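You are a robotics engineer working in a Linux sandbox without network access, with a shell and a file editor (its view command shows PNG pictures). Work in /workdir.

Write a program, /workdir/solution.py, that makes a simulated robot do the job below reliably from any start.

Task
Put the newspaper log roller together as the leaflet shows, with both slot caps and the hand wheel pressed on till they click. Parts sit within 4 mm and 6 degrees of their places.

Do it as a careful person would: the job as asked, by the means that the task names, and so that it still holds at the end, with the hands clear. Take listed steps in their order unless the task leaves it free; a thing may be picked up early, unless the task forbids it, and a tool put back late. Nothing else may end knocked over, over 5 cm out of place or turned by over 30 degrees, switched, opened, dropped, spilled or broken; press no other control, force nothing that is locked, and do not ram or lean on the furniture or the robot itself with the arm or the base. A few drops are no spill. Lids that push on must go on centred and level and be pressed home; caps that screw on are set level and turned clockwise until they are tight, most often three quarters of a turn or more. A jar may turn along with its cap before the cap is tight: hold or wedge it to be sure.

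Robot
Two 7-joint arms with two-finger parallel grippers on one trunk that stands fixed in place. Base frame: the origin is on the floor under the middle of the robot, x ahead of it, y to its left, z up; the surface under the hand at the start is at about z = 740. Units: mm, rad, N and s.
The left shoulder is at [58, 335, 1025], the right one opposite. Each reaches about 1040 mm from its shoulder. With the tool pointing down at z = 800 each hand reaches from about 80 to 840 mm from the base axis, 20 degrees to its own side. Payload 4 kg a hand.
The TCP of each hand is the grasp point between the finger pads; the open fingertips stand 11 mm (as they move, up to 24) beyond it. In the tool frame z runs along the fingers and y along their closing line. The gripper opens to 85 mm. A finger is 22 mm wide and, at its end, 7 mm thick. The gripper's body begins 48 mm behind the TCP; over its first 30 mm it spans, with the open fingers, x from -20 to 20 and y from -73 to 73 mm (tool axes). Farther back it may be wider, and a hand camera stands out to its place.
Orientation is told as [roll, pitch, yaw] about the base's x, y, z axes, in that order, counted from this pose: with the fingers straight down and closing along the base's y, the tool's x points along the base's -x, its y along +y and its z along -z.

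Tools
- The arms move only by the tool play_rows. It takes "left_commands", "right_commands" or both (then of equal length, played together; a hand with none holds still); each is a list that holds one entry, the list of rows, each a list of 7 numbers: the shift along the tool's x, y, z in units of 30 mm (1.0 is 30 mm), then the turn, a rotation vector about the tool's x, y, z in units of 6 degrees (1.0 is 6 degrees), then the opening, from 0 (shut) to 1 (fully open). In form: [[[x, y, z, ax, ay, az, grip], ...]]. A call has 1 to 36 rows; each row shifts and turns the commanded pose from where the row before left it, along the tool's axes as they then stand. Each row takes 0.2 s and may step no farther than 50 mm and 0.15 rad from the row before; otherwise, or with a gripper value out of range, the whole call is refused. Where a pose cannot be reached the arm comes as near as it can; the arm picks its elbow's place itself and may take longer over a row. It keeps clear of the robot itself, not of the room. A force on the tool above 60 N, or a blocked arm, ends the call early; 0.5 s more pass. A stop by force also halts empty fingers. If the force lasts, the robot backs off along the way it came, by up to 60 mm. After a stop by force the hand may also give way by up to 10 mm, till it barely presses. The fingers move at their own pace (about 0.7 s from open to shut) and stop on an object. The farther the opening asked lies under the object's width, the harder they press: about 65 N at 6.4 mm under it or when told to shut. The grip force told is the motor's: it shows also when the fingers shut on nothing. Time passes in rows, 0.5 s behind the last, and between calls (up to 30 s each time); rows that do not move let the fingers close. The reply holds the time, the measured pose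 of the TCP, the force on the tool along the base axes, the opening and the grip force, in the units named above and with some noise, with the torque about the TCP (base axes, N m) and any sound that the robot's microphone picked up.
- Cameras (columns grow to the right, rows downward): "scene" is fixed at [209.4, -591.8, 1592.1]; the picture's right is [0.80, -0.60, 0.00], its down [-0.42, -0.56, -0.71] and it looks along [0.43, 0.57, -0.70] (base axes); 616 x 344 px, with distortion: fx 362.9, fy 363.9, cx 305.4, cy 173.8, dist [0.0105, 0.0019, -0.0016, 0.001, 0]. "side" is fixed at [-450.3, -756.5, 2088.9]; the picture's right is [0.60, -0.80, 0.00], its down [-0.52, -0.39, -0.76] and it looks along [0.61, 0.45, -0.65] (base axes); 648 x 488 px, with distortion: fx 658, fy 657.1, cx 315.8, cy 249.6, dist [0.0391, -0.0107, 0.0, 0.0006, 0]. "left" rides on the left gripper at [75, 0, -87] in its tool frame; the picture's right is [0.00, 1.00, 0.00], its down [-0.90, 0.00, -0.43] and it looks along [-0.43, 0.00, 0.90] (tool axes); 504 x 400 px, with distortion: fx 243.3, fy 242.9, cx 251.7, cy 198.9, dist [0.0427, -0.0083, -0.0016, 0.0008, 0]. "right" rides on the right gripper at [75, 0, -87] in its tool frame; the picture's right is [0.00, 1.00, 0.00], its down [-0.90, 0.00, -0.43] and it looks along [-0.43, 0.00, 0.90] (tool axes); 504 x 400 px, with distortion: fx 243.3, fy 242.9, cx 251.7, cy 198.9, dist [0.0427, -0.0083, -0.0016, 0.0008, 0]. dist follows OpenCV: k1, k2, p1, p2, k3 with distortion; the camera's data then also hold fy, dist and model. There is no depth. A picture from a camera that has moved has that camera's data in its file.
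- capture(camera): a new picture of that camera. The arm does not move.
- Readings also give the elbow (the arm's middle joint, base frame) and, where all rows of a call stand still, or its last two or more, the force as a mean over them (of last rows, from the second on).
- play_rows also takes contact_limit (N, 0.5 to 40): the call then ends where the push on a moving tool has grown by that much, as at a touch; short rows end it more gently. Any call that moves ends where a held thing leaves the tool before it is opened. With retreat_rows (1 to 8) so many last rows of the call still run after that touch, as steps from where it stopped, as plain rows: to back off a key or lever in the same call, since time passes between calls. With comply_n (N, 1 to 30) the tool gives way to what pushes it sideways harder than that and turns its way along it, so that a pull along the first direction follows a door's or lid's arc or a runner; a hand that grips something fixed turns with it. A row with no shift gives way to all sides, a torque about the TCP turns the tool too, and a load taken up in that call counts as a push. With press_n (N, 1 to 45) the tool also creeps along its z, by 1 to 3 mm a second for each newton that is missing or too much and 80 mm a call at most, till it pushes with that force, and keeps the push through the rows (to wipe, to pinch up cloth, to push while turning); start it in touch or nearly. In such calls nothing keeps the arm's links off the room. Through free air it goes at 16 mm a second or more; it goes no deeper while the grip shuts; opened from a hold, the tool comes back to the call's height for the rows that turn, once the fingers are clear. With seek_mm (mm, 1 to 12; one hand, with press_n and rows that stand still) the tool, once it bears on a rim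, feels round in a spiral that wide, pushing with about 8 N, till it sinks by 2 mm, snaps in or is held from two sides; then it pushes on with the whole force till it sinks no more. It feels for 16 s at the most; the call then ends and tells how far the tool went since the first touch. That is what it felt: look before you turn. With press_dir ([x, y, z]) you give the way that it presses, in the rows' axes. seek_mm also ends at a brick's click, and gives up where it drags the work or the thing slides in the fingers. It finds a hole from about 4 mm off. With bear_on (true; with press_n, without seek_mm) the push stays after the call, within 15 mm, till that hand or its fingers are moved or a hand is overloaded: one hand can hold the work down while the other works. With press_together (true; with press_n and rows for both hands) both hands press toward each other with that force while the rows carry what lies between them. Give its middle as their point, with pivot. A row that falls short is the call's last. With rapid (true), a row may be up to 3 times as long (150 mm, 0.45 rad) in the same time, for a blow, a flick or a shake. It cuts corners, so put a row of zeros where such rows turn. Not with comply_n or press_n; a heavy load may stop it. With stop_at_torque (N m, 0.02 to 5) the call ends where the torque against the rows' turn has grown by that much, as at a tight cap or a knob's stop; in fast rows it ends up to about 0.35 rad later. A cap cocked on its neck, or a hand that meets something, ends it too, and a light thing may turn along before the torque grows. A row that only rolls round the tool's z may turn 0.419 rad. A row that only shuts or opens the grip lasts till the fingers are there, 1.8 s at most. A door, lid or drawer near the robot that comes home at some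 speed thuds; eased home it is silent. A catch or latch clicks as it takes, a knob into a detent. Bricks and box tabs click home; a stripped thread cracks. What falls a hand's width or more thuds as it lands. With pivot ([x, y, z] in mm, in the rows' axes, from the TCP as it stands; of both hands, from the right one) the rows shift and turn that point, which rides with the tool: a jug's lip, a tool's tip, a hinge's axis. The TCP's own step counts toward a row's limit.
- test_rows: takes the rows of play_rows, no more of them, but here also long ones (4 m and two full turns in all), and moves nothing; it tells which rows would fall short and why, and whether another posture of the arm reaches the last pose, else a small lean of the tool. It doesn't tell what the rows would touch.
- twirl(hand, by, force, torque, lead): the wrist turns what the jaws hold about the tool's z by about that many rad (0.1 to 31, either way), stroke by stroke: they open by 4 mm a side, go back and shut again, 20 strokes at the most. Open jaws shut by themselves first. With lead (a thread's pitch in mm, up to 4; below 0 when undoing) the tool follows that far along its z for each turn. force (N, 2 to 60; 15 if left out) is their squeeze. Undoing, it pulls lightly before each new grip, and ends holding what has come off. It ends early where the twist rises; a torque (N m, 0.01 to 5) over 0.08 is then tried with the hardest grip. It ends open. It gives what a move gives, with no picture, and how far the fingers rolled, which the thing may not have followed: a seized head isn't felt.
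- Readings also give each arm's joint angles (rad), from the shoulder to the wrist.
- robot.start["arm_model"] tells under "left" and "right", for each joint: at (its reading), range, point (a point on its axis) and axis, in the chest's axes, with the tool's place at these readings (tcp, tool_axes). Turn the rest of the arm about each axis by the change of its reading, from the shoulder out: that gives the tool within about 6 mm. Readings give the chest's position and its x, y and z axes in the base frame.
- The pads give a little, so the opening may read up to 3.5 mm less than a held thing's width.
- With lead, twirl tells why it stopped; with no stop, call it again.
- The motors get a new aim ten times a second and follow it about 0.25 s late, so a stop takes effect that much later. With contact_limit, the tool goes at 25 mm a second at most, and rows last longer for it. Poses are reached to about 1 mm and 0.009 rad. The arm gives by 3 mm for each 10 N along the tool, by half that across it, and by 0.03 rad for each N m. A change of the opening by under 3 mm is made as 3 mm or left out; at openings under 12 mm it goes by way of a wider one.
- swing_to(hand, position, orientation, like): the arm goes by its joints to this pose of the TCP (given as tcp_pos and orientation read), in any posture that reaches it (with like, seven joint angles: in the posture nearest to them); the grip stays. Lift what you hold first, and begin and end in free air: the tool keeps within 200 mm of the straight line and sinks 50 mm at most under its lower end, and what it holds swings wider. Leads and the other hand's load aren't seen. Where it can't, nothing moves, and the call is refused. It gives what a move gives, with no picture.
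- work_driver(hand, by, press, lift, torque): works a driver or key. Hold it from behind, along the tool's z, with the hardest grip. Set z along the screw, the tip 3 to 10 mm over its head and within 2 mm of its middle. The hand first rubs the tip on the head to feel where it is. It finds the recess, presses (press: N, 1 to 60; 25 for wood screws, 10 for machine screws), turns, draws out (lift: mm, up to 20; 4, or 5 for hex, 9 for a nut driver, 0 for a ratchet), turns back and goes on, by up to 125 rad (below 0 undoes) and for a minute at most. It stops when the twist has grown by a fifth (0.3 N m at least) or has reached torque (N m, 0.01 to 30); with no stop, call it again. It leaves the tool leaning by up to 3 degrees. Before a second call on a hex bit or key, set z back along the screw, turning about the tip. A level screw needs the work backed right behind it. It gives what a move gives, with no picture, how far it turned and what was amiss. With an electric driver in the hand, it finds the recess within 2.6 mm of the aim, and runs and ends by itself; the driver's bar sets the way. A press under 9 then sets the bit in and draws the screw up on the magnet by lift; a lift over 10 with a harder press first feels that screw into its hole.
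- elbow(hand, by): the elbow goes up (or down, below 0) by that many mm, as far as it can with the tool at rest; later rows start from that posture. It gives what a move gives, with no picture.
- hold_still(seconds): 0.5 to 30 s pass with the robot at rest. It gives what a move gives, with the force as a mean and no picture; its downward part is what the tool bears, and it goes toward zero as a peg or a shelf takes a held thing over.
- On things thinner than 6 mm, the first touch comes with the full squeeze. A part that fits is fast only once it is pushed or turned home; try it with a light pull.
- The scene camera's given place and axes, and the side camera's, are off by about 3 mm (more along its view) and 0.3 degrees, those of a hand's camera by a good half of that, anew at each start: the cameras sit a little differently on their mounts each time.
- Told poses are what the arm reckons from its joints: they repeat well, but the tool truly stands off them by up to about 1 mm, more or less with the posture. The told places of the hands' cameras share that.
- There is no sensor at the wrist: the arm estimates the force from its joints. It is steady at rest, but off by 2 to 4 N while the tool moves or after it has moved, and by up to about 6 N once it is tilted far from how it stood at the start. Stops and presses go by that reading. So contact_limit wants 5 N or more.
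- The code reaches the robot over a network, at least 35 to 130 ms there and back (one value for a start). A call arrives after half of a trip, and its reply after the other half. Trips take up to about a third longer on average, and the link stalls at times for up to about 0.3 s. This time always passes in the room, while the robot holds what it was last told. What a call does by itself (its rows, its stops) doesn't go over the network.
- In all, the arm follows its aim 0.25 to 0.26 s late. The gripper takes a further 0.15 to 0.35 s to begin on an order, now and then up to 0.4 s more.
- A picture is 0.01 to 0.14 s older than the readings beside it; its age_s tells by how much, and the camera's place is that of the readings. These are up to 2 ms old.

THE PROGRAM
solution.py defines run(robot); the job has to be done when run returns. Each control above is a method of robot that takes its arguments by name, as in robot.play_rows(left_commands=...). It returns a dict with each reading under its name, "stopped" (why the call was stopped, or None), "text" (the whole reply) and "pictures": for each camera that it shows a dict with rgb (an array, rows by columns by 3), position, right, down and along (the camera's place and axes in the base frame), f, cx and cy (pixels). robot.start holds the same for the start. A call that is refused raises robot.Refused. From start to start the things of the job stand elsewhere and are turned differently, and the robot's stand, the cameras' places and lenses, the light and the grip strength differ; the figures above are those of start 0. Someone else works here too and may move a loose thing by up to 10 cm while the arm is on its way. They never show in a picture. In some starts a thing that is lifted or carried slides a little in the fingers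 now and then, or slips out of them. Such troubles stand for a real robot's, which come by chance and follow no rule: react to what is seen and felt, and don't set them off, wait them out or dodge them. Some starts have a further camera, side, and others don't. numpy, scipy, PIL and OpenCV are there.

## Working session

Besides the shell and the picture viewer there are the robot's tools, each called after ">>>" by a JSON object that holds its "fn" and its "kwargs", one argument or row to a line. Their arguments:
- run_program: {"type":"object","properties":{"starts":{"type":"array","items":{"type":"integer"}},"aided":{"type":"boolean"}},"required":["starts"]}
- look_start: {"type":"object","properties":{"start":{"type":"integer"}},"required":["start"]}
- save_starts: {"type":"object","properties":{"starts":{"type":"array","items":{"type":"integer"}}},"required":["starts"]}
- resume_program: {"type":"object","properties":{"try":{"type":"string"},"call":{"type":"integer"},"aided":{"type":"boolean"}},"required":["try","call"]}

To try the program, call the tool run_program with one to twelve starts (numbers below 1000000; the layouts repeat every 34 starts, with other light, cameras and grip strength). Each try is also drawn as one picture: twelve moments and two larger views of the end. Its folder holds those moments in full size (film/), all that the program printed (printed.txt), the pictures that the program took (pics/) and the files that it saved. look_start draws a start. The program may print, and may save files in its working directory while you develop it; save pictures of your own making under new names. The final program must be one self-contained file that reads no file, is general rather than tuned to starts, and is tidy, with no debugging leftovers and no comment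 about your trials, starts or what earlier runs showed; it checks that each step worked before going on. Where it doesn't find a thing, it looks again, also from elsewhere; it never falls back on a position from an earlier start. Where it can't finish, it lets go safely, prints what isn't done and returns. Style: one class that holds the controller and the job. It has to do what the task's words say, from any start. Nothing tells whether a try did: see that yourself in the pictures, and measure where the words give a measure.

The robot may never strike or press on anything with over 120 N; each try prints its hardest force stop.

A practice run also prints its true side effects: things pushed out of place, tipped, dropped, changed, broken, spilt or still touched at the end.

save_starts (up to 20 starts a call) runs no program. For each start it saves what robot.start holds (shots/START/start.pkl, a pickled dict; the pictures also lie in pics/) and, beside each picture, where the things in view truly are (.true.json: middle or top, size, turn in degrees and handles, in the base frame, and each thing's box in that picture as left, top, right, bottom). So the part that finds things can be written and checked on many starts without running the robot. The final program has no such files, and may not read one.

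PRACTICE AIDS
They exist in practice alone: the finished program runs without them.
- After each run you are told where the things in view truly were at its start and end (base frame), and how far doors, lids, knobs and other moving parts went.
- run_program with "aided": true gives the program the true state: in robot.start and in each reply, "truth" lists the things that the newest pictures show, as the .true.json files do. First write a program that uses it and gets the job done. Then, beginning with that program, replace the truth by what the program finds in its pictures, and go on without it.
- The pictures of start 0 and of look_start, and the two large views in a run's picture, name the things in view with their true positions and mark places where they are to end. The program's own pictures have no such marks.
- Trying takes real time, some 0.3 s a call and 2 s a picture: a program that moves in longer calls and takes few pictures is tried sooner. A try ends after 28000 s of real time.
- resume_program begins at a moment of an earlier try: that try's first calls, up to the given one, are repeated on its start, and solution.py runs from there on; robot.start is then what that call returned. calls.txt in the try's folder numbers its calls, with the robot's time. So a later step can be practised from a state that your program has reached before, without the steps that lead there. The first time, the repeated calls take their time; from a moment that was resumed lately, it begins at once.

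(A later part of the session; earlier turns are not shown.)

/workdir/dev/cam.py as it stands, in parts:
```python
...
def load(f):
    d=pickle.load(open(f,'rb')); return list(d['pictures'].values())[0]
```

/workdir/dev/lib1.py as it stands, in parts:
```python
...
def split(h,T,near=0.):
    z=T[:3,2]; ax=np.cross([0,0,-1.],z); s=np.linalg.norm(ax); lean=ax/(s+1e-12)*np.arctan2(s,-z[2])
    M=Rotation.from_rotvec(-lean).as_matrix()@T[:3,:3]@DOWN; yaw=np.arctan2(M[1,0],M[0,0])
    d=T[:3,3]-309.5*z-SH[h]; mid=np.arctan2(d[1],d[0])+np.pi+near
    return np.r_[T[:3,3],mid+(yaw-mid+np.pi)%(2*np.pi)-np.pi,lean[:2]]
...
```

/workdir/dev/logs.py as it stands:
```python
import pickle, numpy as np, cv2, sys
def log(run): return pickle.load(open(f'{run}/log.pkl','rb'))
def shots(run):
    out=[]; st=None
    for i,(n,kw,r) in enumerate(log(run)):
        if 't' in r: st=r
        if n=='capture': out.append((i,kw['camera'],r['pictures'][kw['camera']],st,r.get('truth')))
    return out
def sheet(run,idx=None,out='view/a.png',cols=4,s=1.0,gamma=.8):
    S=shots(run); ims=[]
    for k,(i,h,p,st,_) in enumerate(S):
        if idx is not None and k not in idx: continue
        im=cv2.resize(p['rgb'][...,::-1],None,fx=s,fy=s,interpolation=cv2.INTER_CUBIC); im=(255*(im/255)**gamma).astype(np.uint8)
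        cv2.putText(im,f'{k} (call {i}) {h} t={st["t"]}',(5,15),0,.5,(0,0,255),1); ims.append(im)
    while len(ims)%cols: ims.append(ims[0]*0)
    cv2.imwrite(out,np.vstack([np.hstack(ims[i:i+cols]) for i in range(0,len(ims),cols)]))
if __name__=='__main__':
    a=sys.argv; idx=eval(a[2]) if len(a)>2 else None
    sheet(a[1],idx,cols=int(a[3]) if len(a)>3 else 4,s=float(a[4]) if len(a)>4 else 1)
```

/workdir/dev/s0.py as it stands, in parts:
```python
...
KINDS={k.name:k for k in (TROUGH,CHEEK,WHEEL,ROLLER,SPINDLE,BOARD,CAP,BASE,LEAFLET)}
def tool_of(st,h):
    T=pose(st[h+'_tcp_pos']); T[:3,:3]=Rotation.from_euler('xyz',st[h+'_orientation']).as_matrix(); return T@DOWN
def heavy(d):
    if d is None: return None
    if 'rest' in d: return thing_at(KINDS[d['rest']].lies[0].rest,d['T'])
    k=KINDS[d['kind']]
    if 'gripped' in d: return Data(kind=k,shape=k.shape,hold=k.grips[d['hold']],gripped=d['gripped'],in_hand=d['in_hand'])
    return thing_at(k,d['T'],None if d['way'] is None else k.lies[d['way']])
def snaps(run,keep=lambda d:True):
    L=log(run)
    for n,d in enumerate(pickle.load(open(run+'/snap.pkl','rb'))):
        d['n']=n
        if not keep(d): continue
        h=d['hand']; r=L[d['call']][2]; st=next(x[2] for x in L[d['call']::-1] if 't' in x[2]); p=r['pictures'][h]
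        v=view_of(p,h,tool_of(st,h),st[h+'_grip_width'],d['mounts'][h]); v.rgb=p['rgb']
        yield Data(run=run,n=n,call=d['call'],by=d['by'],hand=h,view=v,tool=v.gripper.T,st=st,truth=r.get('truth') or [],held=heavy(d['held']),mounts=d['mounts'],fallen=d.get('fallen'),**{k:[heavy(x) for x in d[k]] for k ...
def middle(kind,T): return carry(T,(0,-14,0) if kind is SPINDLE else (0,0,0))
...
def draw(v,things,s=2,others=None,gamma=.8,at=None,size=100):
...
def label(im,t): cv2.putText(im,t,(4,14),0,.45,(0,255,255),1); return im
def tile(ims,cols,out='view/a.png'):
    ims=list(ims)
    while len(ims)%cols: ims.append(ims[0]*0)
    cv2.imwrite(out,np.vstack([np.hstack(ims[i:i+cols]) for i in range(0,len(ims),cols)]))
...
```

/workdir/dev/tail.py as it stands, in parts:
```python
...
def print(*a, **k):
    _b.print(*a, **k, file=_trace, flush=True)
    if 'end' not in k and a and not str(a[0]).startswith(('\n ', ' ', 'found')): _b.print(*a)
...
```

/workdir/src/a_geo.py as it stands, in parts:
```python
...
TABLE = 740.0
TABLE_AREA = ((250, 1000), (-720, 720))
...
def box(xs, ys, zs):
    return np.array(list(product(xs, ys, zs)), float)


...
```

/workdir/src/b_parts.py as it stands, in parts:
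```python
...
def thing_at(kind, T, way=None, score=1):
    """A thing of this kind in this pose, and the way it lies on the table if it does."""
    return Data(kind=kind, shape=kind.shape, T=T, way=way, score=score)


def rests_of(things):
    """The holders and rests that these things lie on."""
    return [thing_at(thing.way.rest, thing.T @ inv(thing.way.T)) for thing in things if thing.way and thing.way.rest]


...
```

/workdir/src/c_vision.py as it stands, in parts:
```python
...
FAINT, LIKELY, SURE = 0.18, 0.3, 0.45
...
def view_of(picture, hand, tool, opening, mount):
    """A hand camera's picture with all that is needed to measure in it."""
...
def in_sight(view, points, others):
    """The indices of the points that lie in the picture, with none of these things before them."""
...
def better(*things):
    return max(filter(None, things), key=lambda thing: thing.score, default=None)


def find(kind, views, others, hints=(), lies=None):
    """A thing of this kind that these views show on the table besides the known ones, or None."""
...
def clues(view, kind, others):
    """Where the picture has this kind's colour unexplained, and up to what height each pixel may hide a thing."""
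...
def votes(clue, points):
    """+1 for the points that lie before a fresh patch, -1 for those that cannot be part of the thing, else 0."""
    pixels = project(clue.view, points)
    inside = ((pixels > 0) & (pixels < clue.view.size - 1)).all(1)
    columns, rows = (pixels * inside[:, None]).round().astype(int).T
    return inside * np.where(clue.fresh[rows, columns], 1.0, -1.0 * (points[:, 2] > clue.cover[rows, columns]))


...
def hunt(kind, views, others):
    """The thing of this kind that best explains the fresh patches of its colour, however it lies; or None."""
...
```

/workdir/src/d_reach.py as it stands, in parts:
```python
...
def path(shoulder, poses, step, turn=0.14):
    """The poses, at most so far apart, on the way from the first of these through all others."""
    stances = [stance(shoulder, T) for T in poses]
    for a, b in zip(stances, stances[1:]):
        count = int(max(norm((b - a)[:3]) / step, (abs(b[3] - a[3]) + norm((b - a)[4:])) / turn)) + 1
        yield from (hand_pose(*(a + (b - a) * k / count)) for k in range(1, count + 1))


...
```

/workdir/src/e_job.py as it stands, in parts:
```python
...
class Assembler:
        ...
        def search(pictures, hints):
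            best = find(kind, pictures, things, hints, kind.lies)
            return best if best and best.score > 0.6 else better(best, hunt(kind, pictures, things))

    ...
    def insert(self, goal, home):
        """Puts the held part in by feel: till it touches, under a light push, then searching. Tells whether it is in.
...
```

>>> {"fn": "run_program", "kwargs": {
  "starts": [39,40,42,64,45,46],
  "aided": true
}}

```text
start 39: the program ran to its end; ended at 1194 s after 638 calls; force stops 0; side effects: none; picture: runs/027_start39/film.png
truly, at the start (base frame, mm): side cheek middle [666.0, 366.0, 808.0], turned -118.0 degrees; side cheek middle [642.0, 320.0, 808.0], turned -118.0 degrees; water trough middle [824.0, 113.0, 754.0], turned 95.0 degrees; feed board middle [543.0, 519.0, 746.0], turned -74.0 degrees; winding spindle middle [683.0, -166.0, 759.0], turned -104.0 degrees; pressure roller middle [656.0, -217.0, 764.0], turned -104.0 degrees; slot cap middle [775.0, 278.0, 748.0], turned 91.0 degrees; slot cap middle [482.0, 157.0, 748.0], turned -40.0 degrees; hand wheel middle [619.0, -325.0, 772.0], turned -24.0 degrees; cheek holder middle [654.0, 343.0, 753.0], turned -118.0 degrees; shaft rest middle [663.0, -190.0, 752.0], turned -104.0 degrees; wheel rest middle [616.0, -331.0, 749.0], turned -114.0 degrees
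truly, at the end (base frame, mm): side cheek middle [690.0, 162.0, 818.0], turned -90.0 degrees; side cheek middle [690.0, -62.0, 818.0], turned -90.0 degrees; water trough middle [691.0, 51.0, 772.0], turned 90.0 degrees; feed board middle [630.0, 51.0, 809.0], turned 90.0 degrees; winding spindle middle [690.0, 36.0, 820.0], turned 0.0 degrees; pressure roller middle [689.0, 50.0, 846.0], turned 0.0 degrees; slot cap middle [690.0, 162.0, 876.0], turned 90.0 degrees; slot cap middle [690.0, -62.0, 876.0], turned -90.0 degrees; hand wheel middle [689.0, -101.0, 820.0], turned 0.0 degrees
the water trough has left the fingers; looking again
the winding spindle has left the fingers; looking again
the winding spindle is no longer where it was; looking again
the slot cap has left the fingers; looking again
the slot cap does not sit right; looking again
the slot cap has left the fingers; looking again
the feed board has left the fingers; looking again
The log roller is put together.
cpu 106.4 calls 639 pictures 179

start 40: the program ran to its end; ended at 1176 s after 600 calls; force stops 0; side effects: none; picture: runs/027_start40/film.png
truly, at the start (base frame, mm): side cheek middle [609.0, 444.0, 808.0], turned -88.0 degrees; side cheek middle [611.0, 392.0, 808.0], turned -88.0 degrees; water trough middle [682.0, 228.0, 754.0], turned 6.0 degrees; feed board middle [667.0, 300.0, 746.0], turned 0.0 degrees; winding spindle middle [606.0, -215.0, 759.0], turned -96.0 degrees; pressure roller middle [587.0, -269.0, 764.0], turned -96.0 degrees; slot cap middle [499.0, 257.0, 748.0], turned 9.0 degrees; slot cap middle [388.0, 382.0, 748.0], turned 122.0 degrees; hand wheel middle [678.0, -373.0, 772.0], turned 8.0 degrees; shaft rest middle [590.0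, -242.0, 752.0], turned -96.0 degrees; cheek holder middle [610.0, 418.0, 753.0], turned -88.0 degrees; wheel rest middle [679.0, -380.0, 749.0], turned -82.0 degrees
truly, at the end (base frame, mm): side cheek middle [640.0, 112.0, 818.0], turned -90.0 degrees; side cheek middle [640.0, -112.0, 818.0], turned 90.0 degrees; water trough middle [641.0, 1.0, 772.0], turned -90.0 degrees; feed board middle [667.0, 300.0, 746.0], turned 0.0 degrees; winding spindle middle [570.0, -44.0, 783.0], turned 25.0 degrees; pressure roller middle [587.0, -269.0, 764.0], turned -96.0 degrees; slot cap middle [499.0, 257.0, 748.0], turned 9.0 degrees; slot cap middle [388.0, 382.0, 748.0], turned 122.0 degrees; hand wheel middle [678.0, -373.0, 772.0], turned 8.0 degrees; cheek holder middle [610.0, 418.0, 753.0], turned -88.0 degrees
the water trough has left the fingers; looking again
the side cheek has left the fingers; looking again
the winding spindle has left the fingers; looking again
the winding spindle is not to be seen; looking again
the winding spindle is not to be seen; looking again
the winding spindle is not to be seen; looking again
the winding spindle is not to be seen; looking again
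the winding spindle is not to be seen; looking again
the winding spindle is not to be seen; looking again
the winding spindle is not to be seen; looking again
the winding spindle is not to be seen; looking again
the winding spindle is not to be seen; looking again
the winding spindle is not to be seen; looking again
the winding spindle is not to be seen; looking again
Stopped: the winding spindle could not be fitted. Not done: fitting the winding spindle, fitting the pressure roller, fitting the slot cap, fitting the slot cap, fitting the feed board, fitting the hand wheel.
cpu 170.0 calls 601 pictures 201

start 42: the program ran to its end; ended at 1279 s after 648 calls; force stops 0; side effects: none; picture: runs/027_start42/film.png
truly, at the start (base frame, mm): side cheek middle [646.0, 525.0, 808.0], turned -86.0 degrees; side cheek middle [649.0, 473.0, 808.0], turned -86.0 degrees; water trough middle [458.0, 279.0, 754.0], turned -150.0 degrees; feed board middle [631.0, 389.0, 746.0], turned 0.0 degrees; winding spindle middle [656.0, -105.0, 759.0], turned -82.0 degrees; pressure roller middle [651.0, -162.0, 764.0], turned -82.0 degrees; slot cap middle [771.0, 318.0, 748.0], turned 19.0 degrees; slot cap middle [532.0, 530.0, 748.0], turned 81.0 degrees; hand wheel middle [551.0, -282.0, 772.0], turned -9.0 degrees; shaft rest middle [647.0, -134.0, 752.0], turned -82.0 degrees; wheel rest middle [550.0, -289.0, 749.0], turned -99.0 degrees; cheek holder middle [648.0, 499.0, 753.0], turned -86.0 degrees
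truly, at the end (base frame, mm): 
the water trough has left the fingers; looking again
the side cheek has left the fingers; looking again
the pressure roller has left the fingers; looking again
the pressure roller has left the fingers; looking again
the slot cap has left the fingers; looking again
the slot cap is no longer where it was; looking again
the slot cap has left the fingers; looking again
the feed board has left the fingers; looking again
The log roller is put together.
cpu 80.9 calls 649 pictures 191

start 64: the program ran to its end; ended at 630 s after 341 calls; force stops 0; side effects: none; picture: runs/027_start64/film.png
truly, at the start (base frame, mm): side cheek middle [686.0, 456.0, 808.0], turned -87.0 degrees; side cheek middle [689.0, 404.0, 808.0], turned -87.0 degrees; water trough middle [453.0, 204.0, 754.0], turned -103.0 degrees; feed board middle [519.0, 448.0, 746.0], turned 165.0 degrees; winding spindle middle [633.0, -140.0, 759.0], turned -90.0 degrees; pressure roller middle [620.0, -196.0, 764.0], turned -90.0 degrees; slot cap middle [414.0, 545.0, 748.0], turned 46.0 degrees; slot cap middle [687.0, 297.0, 748.0], turned -18.0 degrees; hand wheel middle [679.0, -303.0, 772.0], turned -21.0 degrees; cheek holder middle [688.0, 430.0, 753.0], turned -87.0 degrees; shaft rest middle [620.0, -168.0, 752.0], turned -90.0 degrees
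truly, at the end (base frame, mm): side cheek middle [640.0, 162.0, 818.0], turned -90.0 degrees; side cheek middle [640.0, -62.0, 818.0], turned -90.0 degrees; water trough middle [640.0, 51.0, 772.0], turned -90.0 degrees; feed board middle [580.0, 50.0, 809.0], turned 90.0 degrees; winding spindle middle [640.0, 36.0, 820.0], turned -180.0 degrees; pressure roller middle [640.0, 49.0, 847.0], turned 0.0 degrees; slot cap middle [640.0, 162.0, 876.0], turned 90.0 degrees; slot cap middle [640.0, -62.0, 876.0], turned -90.0 degrees; hand wheel middle [640.0, -101.0, 820.0], turned 0.0 degrees; cheek holder middle [688.0, 430.0, 753.0], turned -87.0 degrees
the side cheek has left the fingers; looking again
the slot cap has left the fingers; looking again
The log roller is put together.
cpu 52.7 calls 342 pictures 88

start 45: the program ran to its end; ended at 568 s after 309 calls; force stops 0; side effects: none; picture: runs/027_start45/film.png
truly, at the start (base frame, mm): side cheek middle [723.0, 485.0, 808.0], turned -68.0 degrees; side cheek middle [742.0, 437.0, 808.0], turned -68.0 degrees; water trough middle [598.0, 262.0, 754.0], turned 14.0 degrees; feed board middle [656.0, 348.0, 746.0], turned -2.0 degrees; winding spindle middle [597.0, -147.0, 759.0], turned -96.0 degrees; pressure roller middle [579.0, -202.0, 764.0], turned -96.0 degrees; slot cap middle [435.0, 52.0, 748.0], turned 176.0 degrees; slot cap middle [621.0, 469.0, 748.0], turned -44.0 degrees; hand wheel middle [694.0, -288.0, 772.0], turned 23.0 degrees; shaft rest middle [582.0, -174.0, 752.0], turned -96.0 degrees; wheel rest middle [696.0, -294.0, 749.0], turned -67.0 degrees; cheek holder middle [733.0, 461.0, 753.0], turned -68.0 degrees
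truly, at the end (base frame, mm): side cheek middle [640.0, 162.0, 818.0], turned -90.0 degrees; side cheek middle [640.0, -62.0, 818.0], turned -90.0 degrees; water trough middle [641.0, 50.0, 772.0], turned -90.0 degrees; feed board middle [580.0, 50.0, 809.0], turned -90.0 degrees; winding spindle middle [640.0, 37.0, 820.0], turned -180.0 degrees; pressure roller middle [640.0, 51.0, 846.0], turned 0.0 degrees; slot cap middle [640.0, -62.0, 876.0], turned 90.0 degrees; slot cap middle [640.0, 162.0, 876.0], turned -90.0 degrees; hand wheel middle [641.0, -100.0, 820.0], turned 0.0 degrees
the water trough has left the fingers; looking again
The log roller is put together.
cpu 57.9 calls 310 pictures 74

start 46: the program ran to its end; ended at 1052 s after 498 calls; force stops 0; side effects: lr holder tipped; picture: runs/027_start46/film.png
truly, at the start (base frame, mm): side cheek middle [734.0, 427.0, 808.0], turned -108.0 degrees; side cheek middle [719.0, 378.0, 808.0], turned -108.0 degrees; water trough middle [759.0, 104.0, 754.0], turned -94.0 degrees; feed board middle [581.0, 430.0, 746.0], turned -112.0 degrees; winding spindle middle [589.0, -219.0, 759.0], turned -84.0 degrees; pressure roller middle [582.0, -276.0, 764.0], turned -84.0 degrees; slot cap middle [665.0, 256.0, 748.0], turned -160.0 degrees; slot cap middle [434.0, 351.0, 748.0], turned 153.0 degrees; hand wheel middle [674.0, -386.0, 772.0], turned 28.0 degrees; shaft rest middle [579.0, -248.0, 752.0], turned -84.0 degrees; cheek holder middle [727.0, 403.0, 753.0], turned -108.0 degrees; wheel rest middle [677.0, -393.0, 749.0], turned -62.0 degrees
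truly, at the end (base frame, mm): side cheek middle [640.0, -112.0, 818.0], turned -90.0 degrees; side cheek middle [667.0, 137.0, 781.0], turned -104.0 degrees; water trough middle [641.0, 0.0, 772.0], turned -90.0 degrees; feed board middle [581.0, 430.0, 746.0], turned -112.0 degrees; winding spindle middle [589.0, -219.0, 759.0], turned -84.0 degrees; pressure roller middle [582.0, -276.0, 764.0], turned -84.0 degrees; slot cap middle [649.0, 163.0, 748.0], turned -98.0 degrees; slot cap middle [434.0, 351.0, 748.0], turned 153.0 degrees; hand wheel middle [674.0, -386.0, 772.0], turned 28.0 degrees
the side cheek has left the fingers; looking again
the side cheek is not to be seen; looking again
the side cheek is not to be seen; looking again
the side cheek is not to be seen; looking again
the side cheek is not to be seen; looking again
the side cheek is not to be seen; looking again
the side cheek is not to be seen; looking again
the side cheek is not to be seen; looking again
the side cheek is no longer where it was; looking again
the side cheek is not to be seen; looking again
the side cheek is not to be seen; looking again
the side cheek is no longer where it was; looking again
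the side cheek is not to be seen; looking again
Stopped: the side cheek could not be fitted. Not done: fitting the side cheek, fitting the winding spindle, fitting the pressure roller, fitting the slot cap, fitting the slot cap, fitting the feed board, fitting the hand wheel.
cpu 172.0 calls 499 pictures 177
```

```bash
cd /workdir && python3 dev/ev.py 027; cut -c1-200 runs/027_start46/trace.txt | sed -n 1,45p; cat dev/s0.py; cat dev/tt.py
```

```text
027_start39 t=1194 worst=1.4 trough [1, 1, 0] roller [-1, 0, -1] t90 | seeks 2 pushes 2 troubles 7 
027_start40 t=1176 worst=415.2 trough [1, 1, 0] spindle [-70, -30, -37] t74 roller [-53, -269, -83] t90 cap [-141, 369, -128] cap [-141, 145, -128] board [87, 300, -63] wheel [38, -222, -48] t90 | seeks 0 pushes 5 troubles 14 STOPPED
027_start42 t=1279 worst=0.0 rough ? cheek ? cheek ? indle ? oller ? t cap ? t cap ? board ? wheel ? | seeks 2 pushes 2 troubles 8 
027_start45 t=568 worst=1.4 roller [0, 1, -1] t90 wheel [1, 1, 0] t90 | seeks 2 pushes 2 troubles 1 
027_start46 t=1052 worst=434.6 cheek [27, 25, -37] t72 spindle [-51, -205, -61] t90 roller [-58, -276, -83] t90 cap [9, 275, -128] cap [9, 51, -128] board [1, 430, -63] wheel [34, -235, -48] t90 | seeks 0 pushes 0 troubles 13 STOPPED
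027_start64 t=630 worst=1.0 | seeks 0 pushes 0 troubles 2 
found [('rough', [761.0, 105.0, 754.0], 0, 0.76), ('cheek', [719.0, 378.0, 808.0], 0, 0.82), ('cheek', [735.0, 428.0, 808.0], 0, 0.78), ('wheel', [675.0, -386.0, 772.0], 0, 0.89), ('oller', [583.0, -2

  43 water trough left 3.5 55 67 [  0. -11.  15.] [ 0.   -0.1  -0.99] 2 
   seen 0.89 0.89 [2.  1.6]   seen 0.92 0.96 [0.2 0. ]
   load [-0.3  0.1 -2.7] [-0.  -0.  -0.1] 0.93 drift [-0.6 -0.  -0.8]
   load [-0.4 -0.3 -2.6] [-4.   0.1 -0.5] 0.93 drift [-0.8 -0.  -0.9]
   load [-0.3 -0.1 -2.4] [ 0.   0.  -0.1] 0.94 drift [-0.6 -0.1 -0.5]
   load [-0.2 -0.1 -2.7] [ 0.   0.1 -0.1] 0.93 drift [-0.4 -0.3 -0.6]
   inserted True [ 0.9 -0.6  2. ] [-2.0, 2.2, 1.5] None
   eased [ 0.9 -0.6  2. ] [-2.0, 2.2, 1.5]
   sits [0.3 0.1] [ 0.2 -0.3  0. ] 0.99 0.99

  101 side cheek left 5.7 12 38 [ 2.  0. 55.] [-0.21  0.   -0.98] 1 
   seen 0.96 0.96 [0.7 0.1]   seen 0.96 0.97 [0.1 0.1] DROPPED side cheek 0 22 [701. 282. 897.]
the side cheek has left the fingers; looking again
 TROUBLE 117.0 None None 26.4 58
found [('cheek', [734.0, 429.0, 808.0], 0, 0.86), ('wheel', [675.0, -386.0, 772.0], 0, 0.9), ('oller', [583.0, -276.0, 764.0], 0, 0.8), ('indle', [577.0, -220.0, 759.0], 0, 0.67), ('board', [581.0, 43

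  169 side cheek left 6.2 12 38 [ 2.  0. 55.] [-0.21  0.   -0.98] 1 
   seen 0.95 0.95 [0.9 0. ]   seen 0.98 1.0 [0.1 0.2]
   load [1.8 0.1 0.7] [ 0.  -0.3  0. ] 0.81 drift [ 0.  -1.  -0.7]
   load [0.6 0.  0.5] [ 0.1 -0.2  0. ] 0.78 drift [-0.4 -0.7 -0.6]
   load [1.5 0.1 0.2] [ 0.1 -0.2  0. ] 0.87 drift [-0.1 -1.  -0.7]
   inserted True [-0.2 -0.9  1.6] [-1.0, 2.7, 0.3] None
   eased [-0.2 -0.9  1.6] [-1.0, 2.7, 0.3]
   sits [1.3 1.2] [-1.1 -0.7 -0.1] 0.95 0.98
the side cheek is not to be seen; looking again
 TROUBLE 205.5 None None 85.2 107
found [('wheel', [675.0, -386.0, 772.0], 0, 0.92), ('oller', [583.0, -276.0, 764.0], 0, 0.81), ('indle', [576.0, -215.0, 759.0], 0, 0.62), ('board', [581.0, 431.0, 746.0], 0, 0.97), ('t cap', [436.0, 
the side cheek is not to be seen; looking again
 TROUBLE 256.1 None None 85.2 134
found [('wheel', [675.0, -386.0, 772.0], 0, 0.94), ('oller', [583.0, -276.0, 764.0], 0, 0.8), ('indle', [576.0, -215.0, 759.0], 0, 0.52), ('board', [581.0, 431.0, 746.0], 0, 0.94), ('t cap', [436.0, 3
the side cheek is not to be seen; looking again
 TROUBLE 313.7 None None 85.2 160
found [('wheel', [675.0, -386.0, 772.0], 0, 0.94), ('oller', [583.0, -276.0, 764.0], 0, 0.78), ('indle', [576.0, -216.0, 759.0], 0, 0.57), ('board', [581.0, 431.0, 746.0], 0, 0.96), ('t cap', [435.0, 
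the side cheek is not to be seen; looking again
 TROUBLE 379.2 None None 85.2 190
found [('wheel', [675.0, -386.0, 772.0], 0, 0.91), ('oller', [583.0, -276.0, 764.0], 0, 0.8), ('indle', [576.0, -215.0, 759.0], 0, 0.61), ('board', [582.0, 431.0, 746.0], 0, 0.98), ('t cap', [436.0, 3
the side cheek is not to be seen; looking again
 TROUBLE 443.9 None None 85.2 219
found [('wheel', [675.0, -386.0, 772.0], 0, 0.94), ('oller', [583.0, -276.0, 764.0], 0, 0.82), ('indle', [576.0, -215.0, 759.0], 0, 0.52), ('board', [581.0, 431.0, 746.0], 0, 0.95), ('t cap', [435.0, 
the side cheek is not to be seen; looking again
 TROUBLE 505.9 None None 85.2 246
found [('wheel', [675.0, -386.0, 772.0], 0, 0.91), ('oller', [583.0, -276.0, 764.0], 0, 0.78), ('indle', [576.0, -216.0, 759.0], 0, 0.57), ('board', [581.0, 431.0, 746.0], 0, 0.96), ('t cap', [435.0, 
the side cheek is not to be seen; looking again
# snapshots of a run, as objects
import sys,time,glob; sys.path.insert(0,'dev')
from logs import *
exec(''.join(open(f'src/{n}.py').read() for n in ('a_geo','b_parts','c_vision','d_reach','e_job')))
np.set_printoptions(suppress=True,precision=1,linewidth=200)
KINDS={k.name:k for k in (TROUGH,CHEEK,WHEEL,ROLLER,SPINDLE,BOARD,CAP,BASE,LEAFLET)}
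def tool_of(st,h):
    T=pose(st[h+'_tcp_pos']); T[:3,:3]=Rotation.from_euler('xyz',st[h+'_orientation']).as_matrix(); return T@DOWN
def heavy(d):
    if d is None: return None
    if 'rest' in d: return thing_at(KINDS[d['rest']].lies[0].rest,d['T'])
    k=KINDS[d['kind']]
    if 'gripped' in d: return Data(kind=k,shape=k.shape,hold=k.grips[d['hold']],gripped=d['gripped'],in_hand=d['in_hand'])
    return thing_at(k,d['T'],None if d['way'] is None else k.lies[d['way']])
def snaps(run,keep=lambda d:True):
    L=log(run)
    for n,d in enumerate(pickle.load(open(run+'/snap.pkl','rb'))):
        d['n']=n
        if not keep(d): continue
        h=d['hand']; r=L[d['call']][2]; st=next(x[2] for x in L[d['call']::-1] if 't' in x[2]); p=r['pictures'][h]
        v=view_of(p,h,tool_of(st,h),st[h+'_grip_width'],d['mounts'][h]); v.rgb=p['rgb']
        yield Data(run=run,n=n,call=d['call'],by=d['by'],hand=h,view=v,tool=v.gripper.T,st=st,truth=r.get('truth') or [],held=heavy(d['held']),mounts=d['mounts'],fallen=d.get('fallen'),**{k:[heavy(x) for x in d[k]] for k in('machine','scenery','loose')})
def middle(kind,T): return carry(T,(0,-14,0) if kind is SPINDLE else (0,0,0))
def true_of(s,kind,T):
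    c=[t for t in s.truth if t['name']==kind.name]
    return min(c,key=lambda t:norm(t['centre']-middle(kind,T))) if c else None
def true_base(s): 
    p=s.machine[0].T[:3,3]; return np.array([round((p[0]-640)/50)*50+640,round(p[1]/50)*50,740.])
def draw(v,things,s=2,others=None,gamma=.8,at=None,size=100):
    im=cv2.resize(v.rgb[...,::-1],None,fx=s,fy=s,interpolation=cv2.INTER_CUBIC); im=(255*(im/255)**gamma).astype(np.uint8)
    for t in things:
        P,_,_=edges_in_sight(v,t,things if others is None else others)
        if len(P):
            for u in project(v,P): cv2.circle(im,tuple(np.round(((u+.5)*s-.5)*16).astype(int)),12,(0,0,255),-1,cv2.LINE_AA,4)
    if at is not None:
        x,y=(project(v,np.array([at],float))[0]*s).astype(int); r=size*s; im=np.pad(im,((r,r),(r,r),(0,0)))[max(y,0):max(y,0)+2*r,max(x,0):max(x,0)+2*r]
        im=np.pad(im,((0,2*r-im.shape[0]),(0,2*r-im.shape[1]),(0,0)))
    return np.ascontiguousarray(im)
def label(im,t): cv2.putText(im,t,(4,14),0,.45,(0,255,255),1); return im
def tile(ims,cols,out='view/a.png'):
    ims=list(ims)
    while len(ims)%cols: ims.append(ims[0]*0)
    cv2.imwrite(out,np.vstack([np.hstack(ims[i:i+cols]) for i in range(0,len(ims),cols)]))
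def recalibrated(run,keep):
    """snapshots with the present calibration code applied"""
    S=list(snaps(run,lambda d:d['n']<10 or keep(d))); vs=[s.view for s in S[:10]]; old=S[-1].machine[0].T; base=thing_at(BASE,old,BASE.lies[0])
    fit([(v,base) for v in vs],[lying(base)],[],10); M=calibrate(vs,base)
    for s in S[10:]:
        s.view.T=s.view.T@inv(s.mounts[s.hand])@M[s.hand]; s.mounts=M
        for t,st in zip(s.machine,[Data(T=SAME)]+STEPS): t.T=base.T@st.T
    return S[10:]
# changes of the true poses over a run
from s0 import *
L=log(sys.argv[1]); name=sys.argv[2]; lo,hi=(map(int,sys.argv[3:5]) if len(sys.argv)>4 else (0,9999)); seen=[]
for i,(n,kw,r) in enumerate(L):
    for t in r.get('truth') or []:
        if name in t['name'] and lo<=i<=hi:
            k=np.r_[t['centre'],t['tilt']]
            if not any(np.abs(k-q).max()<1.5 for q in seen[-3:]): seen.append(k); print(i,n[:4],t['centre'],t['yaw'],t['tilt'],end=' | ')
```

View /workdir/runs/027_start46/film.png

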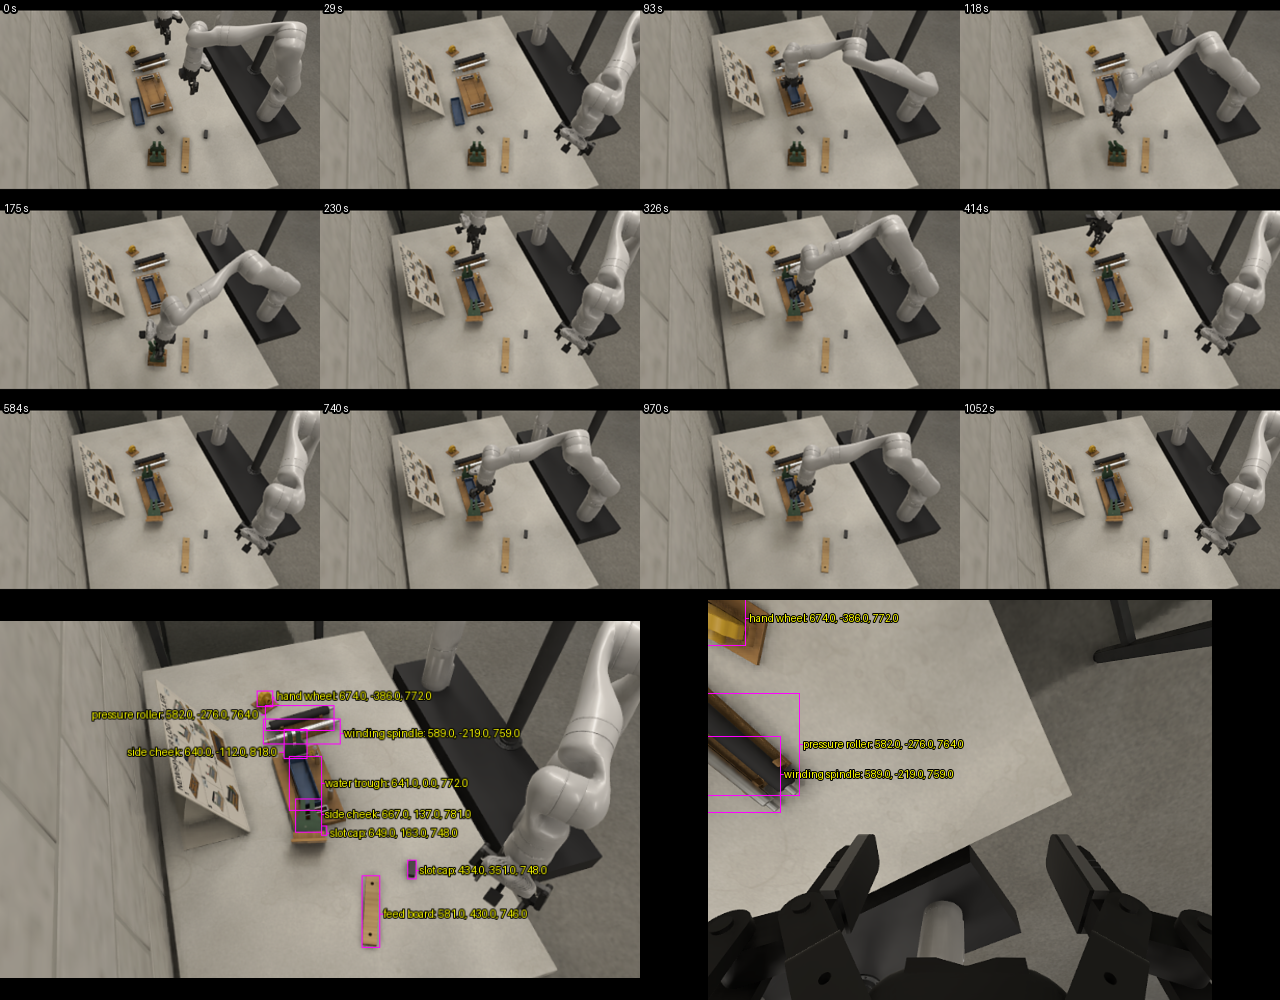

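```bash
cd /workdir && python3 dev/tt.py runs/027_start46 cheek 40 135; echo; python3 - <<'E'
import sys; sys.path.insert(0,'dev')
from s0 import *
S=list(snaps('runs/027_start46',lambda d:55<d['call']<105))
print([(s.call,s.by[:5],s.hand[0]) for s in S])
ims=[]
for s in S:
    if s.by in('pick','measure_load') or (s.by=='survey' and s.hand=='left' and len(ims)<2):
        c=[t for t in s.truth if 'cheek' in t['name']]
        ims.append(label(draw(s.view,[],s=1),f'{s.call} {s.by}'))
tile(ims[:6],3)
L=log('runs/027_start46')
for i in range(84,100):
    n,kw,r=L[i]
    if 't' in r: print(i,n,r['left_tcp_pos'],r['left_wrist_force'],r['left_grip_width'],r.get('heard'),r['stopped'])
E
```

```text
40 capt [734.0, 427.0, 808.0] -108.0 0 | 40 capt [719.0, 378.0, 808.0] -108.0 0 | 40 capt [727.0, 403.0, 753.0] -108.0 0 | 56 play [719.0, 378.0, 833.0] -107.0 0 | 57 play [733.0, 428.0, 808.0] -109.0 0 | 57 play [727.0, 375.0, 815.0] -109.0 14 | 57 play [725.0, 404.0, 753.0] -109.0 0 | 92 play [733.0, 428.0, 833.0] -109.0 0 | 93 play [638.0, -111.0, 868.0] -91.0 1 | 93 play [667.0, 137.0, 781.0] -104.0 72 | 93 play [682.0, 200.0, 786.0] -104.0 63 | 95 play [640.0, -110.0, 843.0] -90.0 0 | 97 play [640.0, -112.0, 845.0] -90.0 1 | 97 play [667.0, 137.0, 781.0] -104.0 72 | 97 play [682.0, 200.0, 786.0] -104.0 63 | 99 play [639.0, -113.0, 843.0] -90.0 1 | 100 play [640.0, -112.0, 818.0] -90.0 1 | 100 play [667.0, 137.0, 781.0] -104.0 72 | 100 play [682.0, 200.0, 786.0] -104.0 63 | 
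[(65, 'surve', 'r'), (67, 'surve', 'r'), (69, 'surve', 'r'), (71, 'surve', 'r'), (73, 'surve', 'r'), (76, 'surve', 'l'), (78, 'surve', 'l'), (80, 'surve', 'l'), (82, 'surve', 'l'), (84, 'surve', 'l'), (87, 'pick', 'l'), (89, 'pick', 'l'), (94, 'measu', 'l'), (96, 'measu', 'l'), (98, 'measu', 'l')]
85 play_rows [731.9, 430.0, 931.7] [-1.6, -1.4, -1.2] 84.9 None None
86 play_rows [731.9, 429.8, 931.9] [-1.7, -1.4, -0.9] 38.1 None None
88 play_rows [731.3, 428.7, 863.2] [-1.6, -0.5, 1.0] 38.1 None None
90 play_rows [730.3, 429.2, 863.4] [-1.0, -1.1, -0.4] 38.1 None None
91 play_rows [730.3, 429.4, 863.6] [-1.1, -1.1, -0.2] 12.0 None None
92 play_rows [730.2, 429.1, 888.5] [-2.4, 0.9, -3.6] 12.0 None None
93 play_rows [635.5, -111.3, 924.0] [-3.2, -0.1, -2.2] 12.0 None None
95 play_rows [637.3, -110.7, 898.8] [-0.3, 0.0, -1.6] 12.0 None None
97 play_rows [637.2, -111.6, 900.5] [-1.4, 1.1, -3.2] 12.0 None None
99 play_rows [636.6, -113.0, 899.1] [-0.8, 1.0, -2.8] 12.0 None None
```

View /workdir/view/a.png

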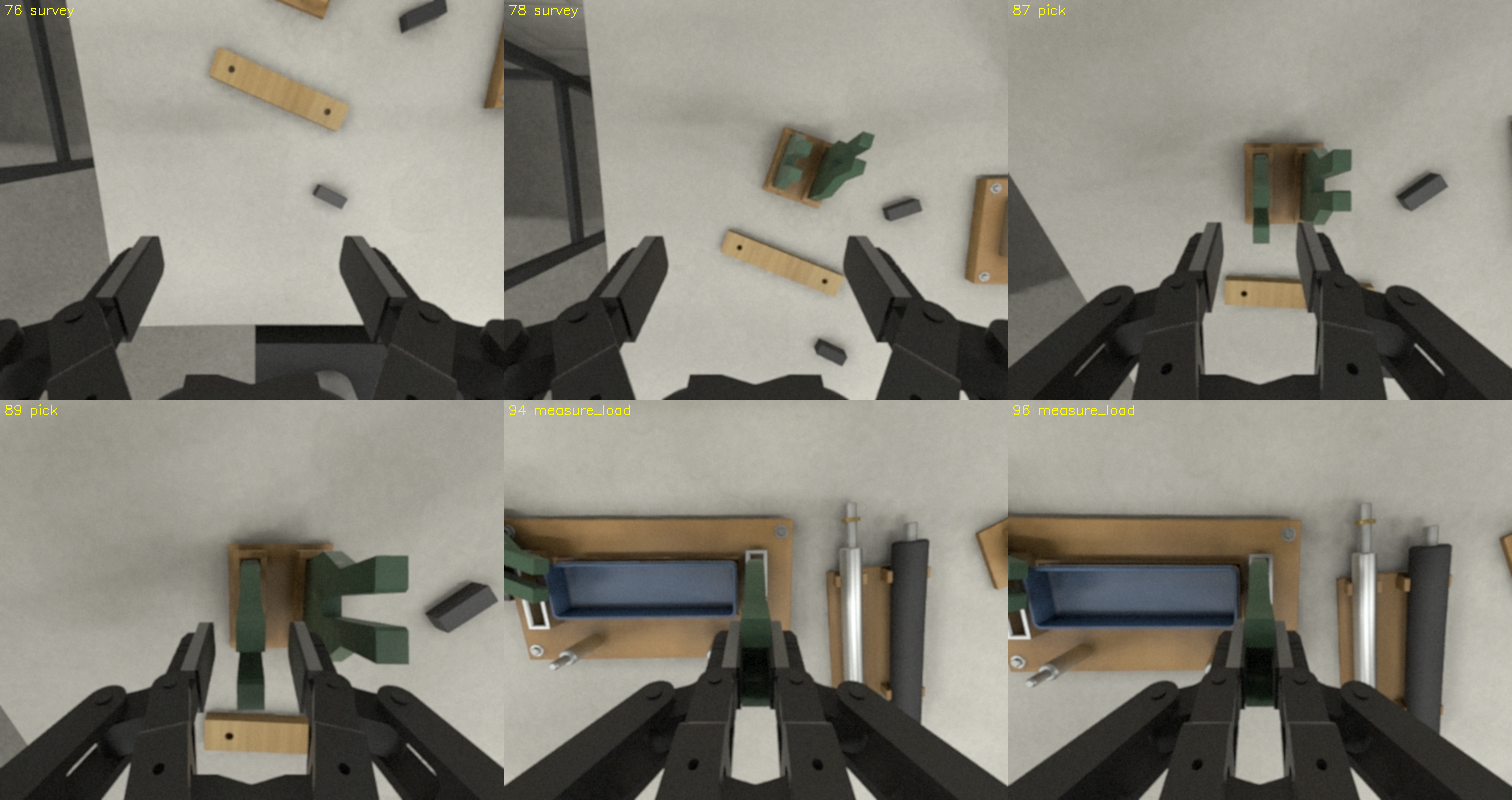

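```bash
cd /workdir && cat > dev/f2.py <<'E'
# first stage of the search for a missing part, on the survey that ends at a given snapshot
from s0 import *
def surveys(r):
    D=pickle.load(open(r+'/snap.pkl','rb')); idx=[n for n,d in enumerate(D) if d['by']=='survey']
    return [idx[i:i+10] for i in range(0,len(idx),10)]
def survey_of(r,k):
    ns=surveys(r)[k]; return list(snaps(r,lambda d:d['n'] in ns))
if __name__=='__main__':
    r=sys.argv[1]; kind=KINDS[[n for n in KINDS if sys.argv[2] in n][0]]
    for k in map(int,sys.argv[3:]):
        S=survey_of(r,k); V=[s.view for s in S]; s=S[-1]; things=s.machine+s.scenery+s.loose+rests_of(s.loose)
        T={tuple(t['centre']):t for q in S for t in q.truth if t['name']==kind.name}
        print(k,s.call,[(t['centre'],t['yaw'],t['tilt']) for t in T.values()])
        b=find(kind,V,things,[thing_at(kind,T,w) for T,w in s.fallen.get(kind.name,[])],kind.lies); print('  find',b and (middle(kind,b.T),b.score))
        marks=[clues(v,kind,things) for v in V]
        grid = box(*(np.arange(low, high, 8) for low, high in TABLE_AREA), TABLE + np.arange(6, 150, 12)); tally=sum(votes(c,grid) for c in marks)
        print('  tally',tally.max(),grid[tally.argmax()],[int(c.fresh.sum()) for c in marks])
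        keep=LIKELY; LIKELY=0; h=hunt(kind,V,things); LIKELY=keep; print('  hunt',h and (middle(kind,h.T),h.T[:3,1],h.T[:3,2],round(h.score,2)))
    ims=[]
    for v,c in zip(V,marks):
        at=np.array(list(T)[0] if len(T)==1 else grid[tally.argmax()])
        if len(in_sight(v,at[None],[])):
            ims.append(draw(v,[h] if h else [],s=2,others=things,at=at,size=75)); v.rgb=np.where(c.fresh[...,None],np.uint8([255,0,255]),v.rgb); ims.append(draw(v,[],s=2,at=at,size=75))
    tile(ims[:12],4)
E
python3 dev/f2.py runs/027_start46 cheek 1; python3 dev/f2.py runs/027_start40 spindle 3 4 5
```

```text
1 84 [([733.0, 428.0, 808.0], -109.0, 0), ([727.0, 375.0, 815.0], -109.0, 14)]
  find None
  tally 3.0 [738. 352. 794.] [0, 0, 31, 0, 0, 0, 1832, 1420, 0, 210]
  hunt None
3 279 [([570.0, -44.0, 783.0], 25.0, 74)]
  find None
  tally 6.0 [458.  16. 746.] [3240, 2841, 4095, 4266, 4391, 1572, 1741, 3827, 3793, 6007]
  hunt None
4 308 [([570.0, -44.0, 783.0], 25.0, 74)]
  find None
  tally 5.0 [458.   0. 746.] [4063, 2571, 4781, 4323, 3842, 1736, 1909, 1928, 4849, 5005]
  hunt None
5 336 [([570.0, -44.0, 783.0], 25.0, 74)]
  find None
  tally 7.0 [514.   0. 746.] [3531, 3764, 6463, 3917, 6179, 2868, 1562, 5816, 3663, 4476]
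  hunt None
```

View /workdir/view/a.png

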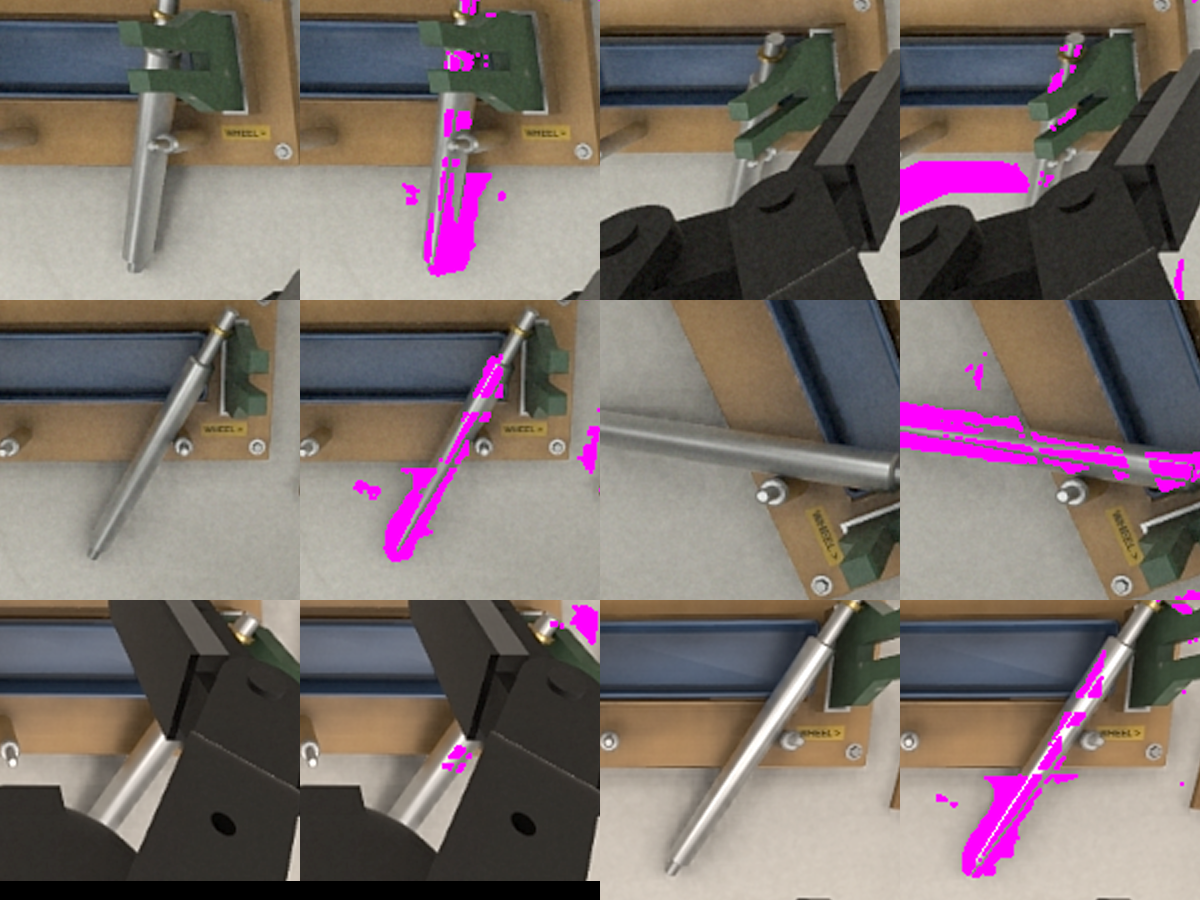

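```bash
cd /workdir && ls -la runs/*/log.pkl | awk '{print $5/1e6, $9}' | sed 's/runs.//; s/.log.pkl//' | awk '{printf "%s(%.0f) ",$2,$1}'; echo; df -h /tmp /workdir | tail -2; cat > dev/mkf.py <<'E'
# collects the cases "a part is missing at a survey" into small files /workdir/cases/*.pkl (jpeg-free, only the pictures needed)
from s0 import *
import os
os.makedirs('cases',exist_ok=True)
for r in sorted(r for a in sys.argv[1:] for r in glob.glob(f'runs/{a}*')):
    try: L=log(r); D=pickle.load(open(r+'/snap.pkl','rb'))
    except Exception as e: continue
    idx=[n for n,d in enumerate(D) if d['by']=='survey']; done=set()
    groups=[]
    for n in idx:
        if groups and n==groups[-1][-1]+1 and len(groups[-1])<10: groups[-1].append(n)
        else: groups.append([n])
    for k,g in enumerate(groups):
        d=D[g[-1]]
        if k==0 or len(g)<10 or not d['machine']: continue
        truth={(t['name'],tuple(t['centre'])):t for n in g for t in L[D[n]['call']][2].get('truth') or []}
        for t in truth.values():
            if t['name'] not in KINDS or t['name']=='leaflet': continue
            kind=KINDS[t['name']]
            if any(x.get('kind')==t['name'] and norm(middle(kind,x['T'])-t['centre'])<9 for x in d['machine']+d['loose']): continue
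            key=(t['name'],tuple(np.round(np.array(t['centre'])/6)))
            if sum(q==key for q in [x[0] for x in done])>=3: continue
            done.add((key,k))
            views=[dict(p={a:b for a,b in L[D[n]['call']][2]['pictures'][D[n]['hand']].items()},hand=D[n]['hand'],st={a:b for a,b in next(x[2] for x in L[D[n]['call']::-1] if 't' in x[2]).items() if a not in('pictures','truth','arm_model')},mount=D[n]['mounts'][D[n]['hand']]) for n in g]
            pickle.dump(dict(views=views,snap=d,truth=t,all=list(truth.values())),open(f"cases/{r[5:]}_{k}_{t['name'].split()[1]}.pkl",'wb'))
E
python3 dev/mkf.py 019 020 021 022 023 024 025 026 027; ls cases | wc -l; ls cases | sed 's/.*_//' | sort | uniq -c | xargs; du -sh cases
```

```text
009_start0(7) 009_start5(7) 010_start0(9) 010_start1(9) 010_start13(9) 010_start15(9) 010_start17(9) 010_start2(9) 010_start25(9) 010_start27(9) 010_start28(9) 010_start30(9) 010_start4(9) 010_start5(9) 011_start30(3) 012_start30(22) 014_start30(0) 015_start30(0) 016_start30(1) 020_start13(40) 020_start17(41) 020_start20(40) 021_start14(40) 021_start23(39) 021_start25(39) 022_start24(3) 022_start27(3) 023_start24(70) 023_start26(40) 023_start27(47) 023_start28(49) 023_start29(39) 023_start31(50) 023_start32(48) 023_start33(38) 024_start22(140) 024_start29(39) 024_start33(39) 025_start19(92) 025_start21(140) 025_start22(101) 025_start3(102) 025_start7(130) 026_start34(46) 026_start35(43) 026_start36(39) 026_start38(40) 026_start43(46) 026_start44(39) 026_start49(47) 026_start51(59) 027_start39(113) 027_start40(126) 027_start42(120) 027_start45(49) 027_start46(112) 027_start64(57) 
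/dev/vda        252G  5.1G   77G   7% /
/dev/vda        252G  5.1G   77G   7% /
79
8 board.pkl 28 cap.pkl 14 cheek.pkl 5 roller.pkl 8 spindle.pkl 12 trough.pkl 4 wheel.pkl
459M	cases
```

```bash
cd /workdir && cat > dev/bf.py <<'E'
# benchmark of the first stage of the search for a missing part
from s0 import *
import s0,multiprocessing as mp
def load(f):
    c=pickle.load(open(f,'rb')); d=c['snap']; V=[]
    for q in c['views']:
        h=q['hand']; v=view_of(q['p'],h,tool_of(q['st'],h),q['st'][h+'_grip_width'],q['mount']); v.rgb=q['p']['rgb']; V.append(v)
    machine,scenery,loose=([heavy(x) for x in d[k]] for k in('machine','scenery','loose'))
    loose=[p for p in loose if any(t['name']==p.kind.name and norm(middle(p.kind,p.T)-t['centre'])<9 for t in c['all'])]
    t=c['truth']; kind=KINDS[t['name']]
    return Data(V=V,things=machine+scenery+loose+rests_of(loose),kind=kind,t=t,hints=[thing_at(kind,T,w and [x for x in kind.lies if np.allclose(x.T,w.T)][0]) for T,w in (d.get('fallen') or {}).get(kind.name,[])])
def one(f):
    c=load(f); t0=time.process_time(); kind=c.kind
    if hasattr(s0,'search'): b=s0.search(kind,c.V,c.things,c.hints)
    else:
        b=find(kind,c.V,c.things,c.hints,kind.lies); b=b if b and b.score>.6 else better(b,hunt(kind,c.V,c.things))
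    e=norm(middle(kind,b.T)-c.t['centre']) if b else 999
    return f[6:-4],c.t['centre'],c.t['tilt'],e,b.score if b else 0,time.process_time()-t0
if __name__=='__main__':
    cv2.setNumThreads(1)
    F=sorted(f for a in (sys.argv[1:] or ['']) for f in glob.glob(f'cases/*{a}*'))
    R=mp.Pool(2).map(one,F,1)
    for r in R:
        if r[3]>5 or r[4]<.42 or len(F)<12: print('%s %s t%s err %.0f score %.2f cpu %.1f'%r)
    print(len(R),'ok',sum(r[3]<=8 for r in R),'cpu %.1f'%np.mean([r[5] for r in R]))
E
export OMP_NUM_THREADS=1 OPENBLAS_NUM_THREADS=1; time python3 dev/bf.py
```

```text
027_start39_4_cap [587.0, -70.0, 758.0] t27 err 10 score 0.70 cpu 2.2
027_start39_5_cap [696.0, -61.0, 880.0] t16 err 5 score 0.39 cpu 3.9
027_start40_3_spindle [570.0, -44.0, 783.0] t74 err 999 score 0.00 cpu 7.3
027_start40_4_spindle [570.0, -44.0, 783.0] t74 err 999 score 0.00 cpu 6.7
027_start40_5_spindle [570.0, -44.0, 783.0] t74 err 999 score 0.00 cpu 8.8
027_start42_4_roller [664.0, 75.0, 833.0] t125 err 40 score 0.42 cpu 1.5
027_start46_1_cheek [727.0, 375.0, 815.0] t14 err 999 score 0.00 cpu 1.2
027_start46_2_cap [649.0, 163.0, 748.0] t0 err 999 score 0.00 cpu 3.2
027_start46_2_cheek [667.0, 137.0, 781.0] t72 err 999 score 0.00 cpu 3.7
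027_start46_3_cap [649.0, 163.0, 748.0] t0 err 999 score 0.00 cpu 3.6
027_start46_3_cheek [667.0, 137.0, 781.0] t72 err 999 score 0.00 cpu 3.7
027_start46_4_cap [649.0, 163.0, 748.0] t0 err 999 score 0.00 cpu 3.4
027_start46_4_cheek [667.0, 137.0, 781.0] t72 err 999 score 0.00 cpu 3.3
79 ok 67 cpu 2.5
real	1m51.072s
user	3m29.848s
sys	0m8.229s
```

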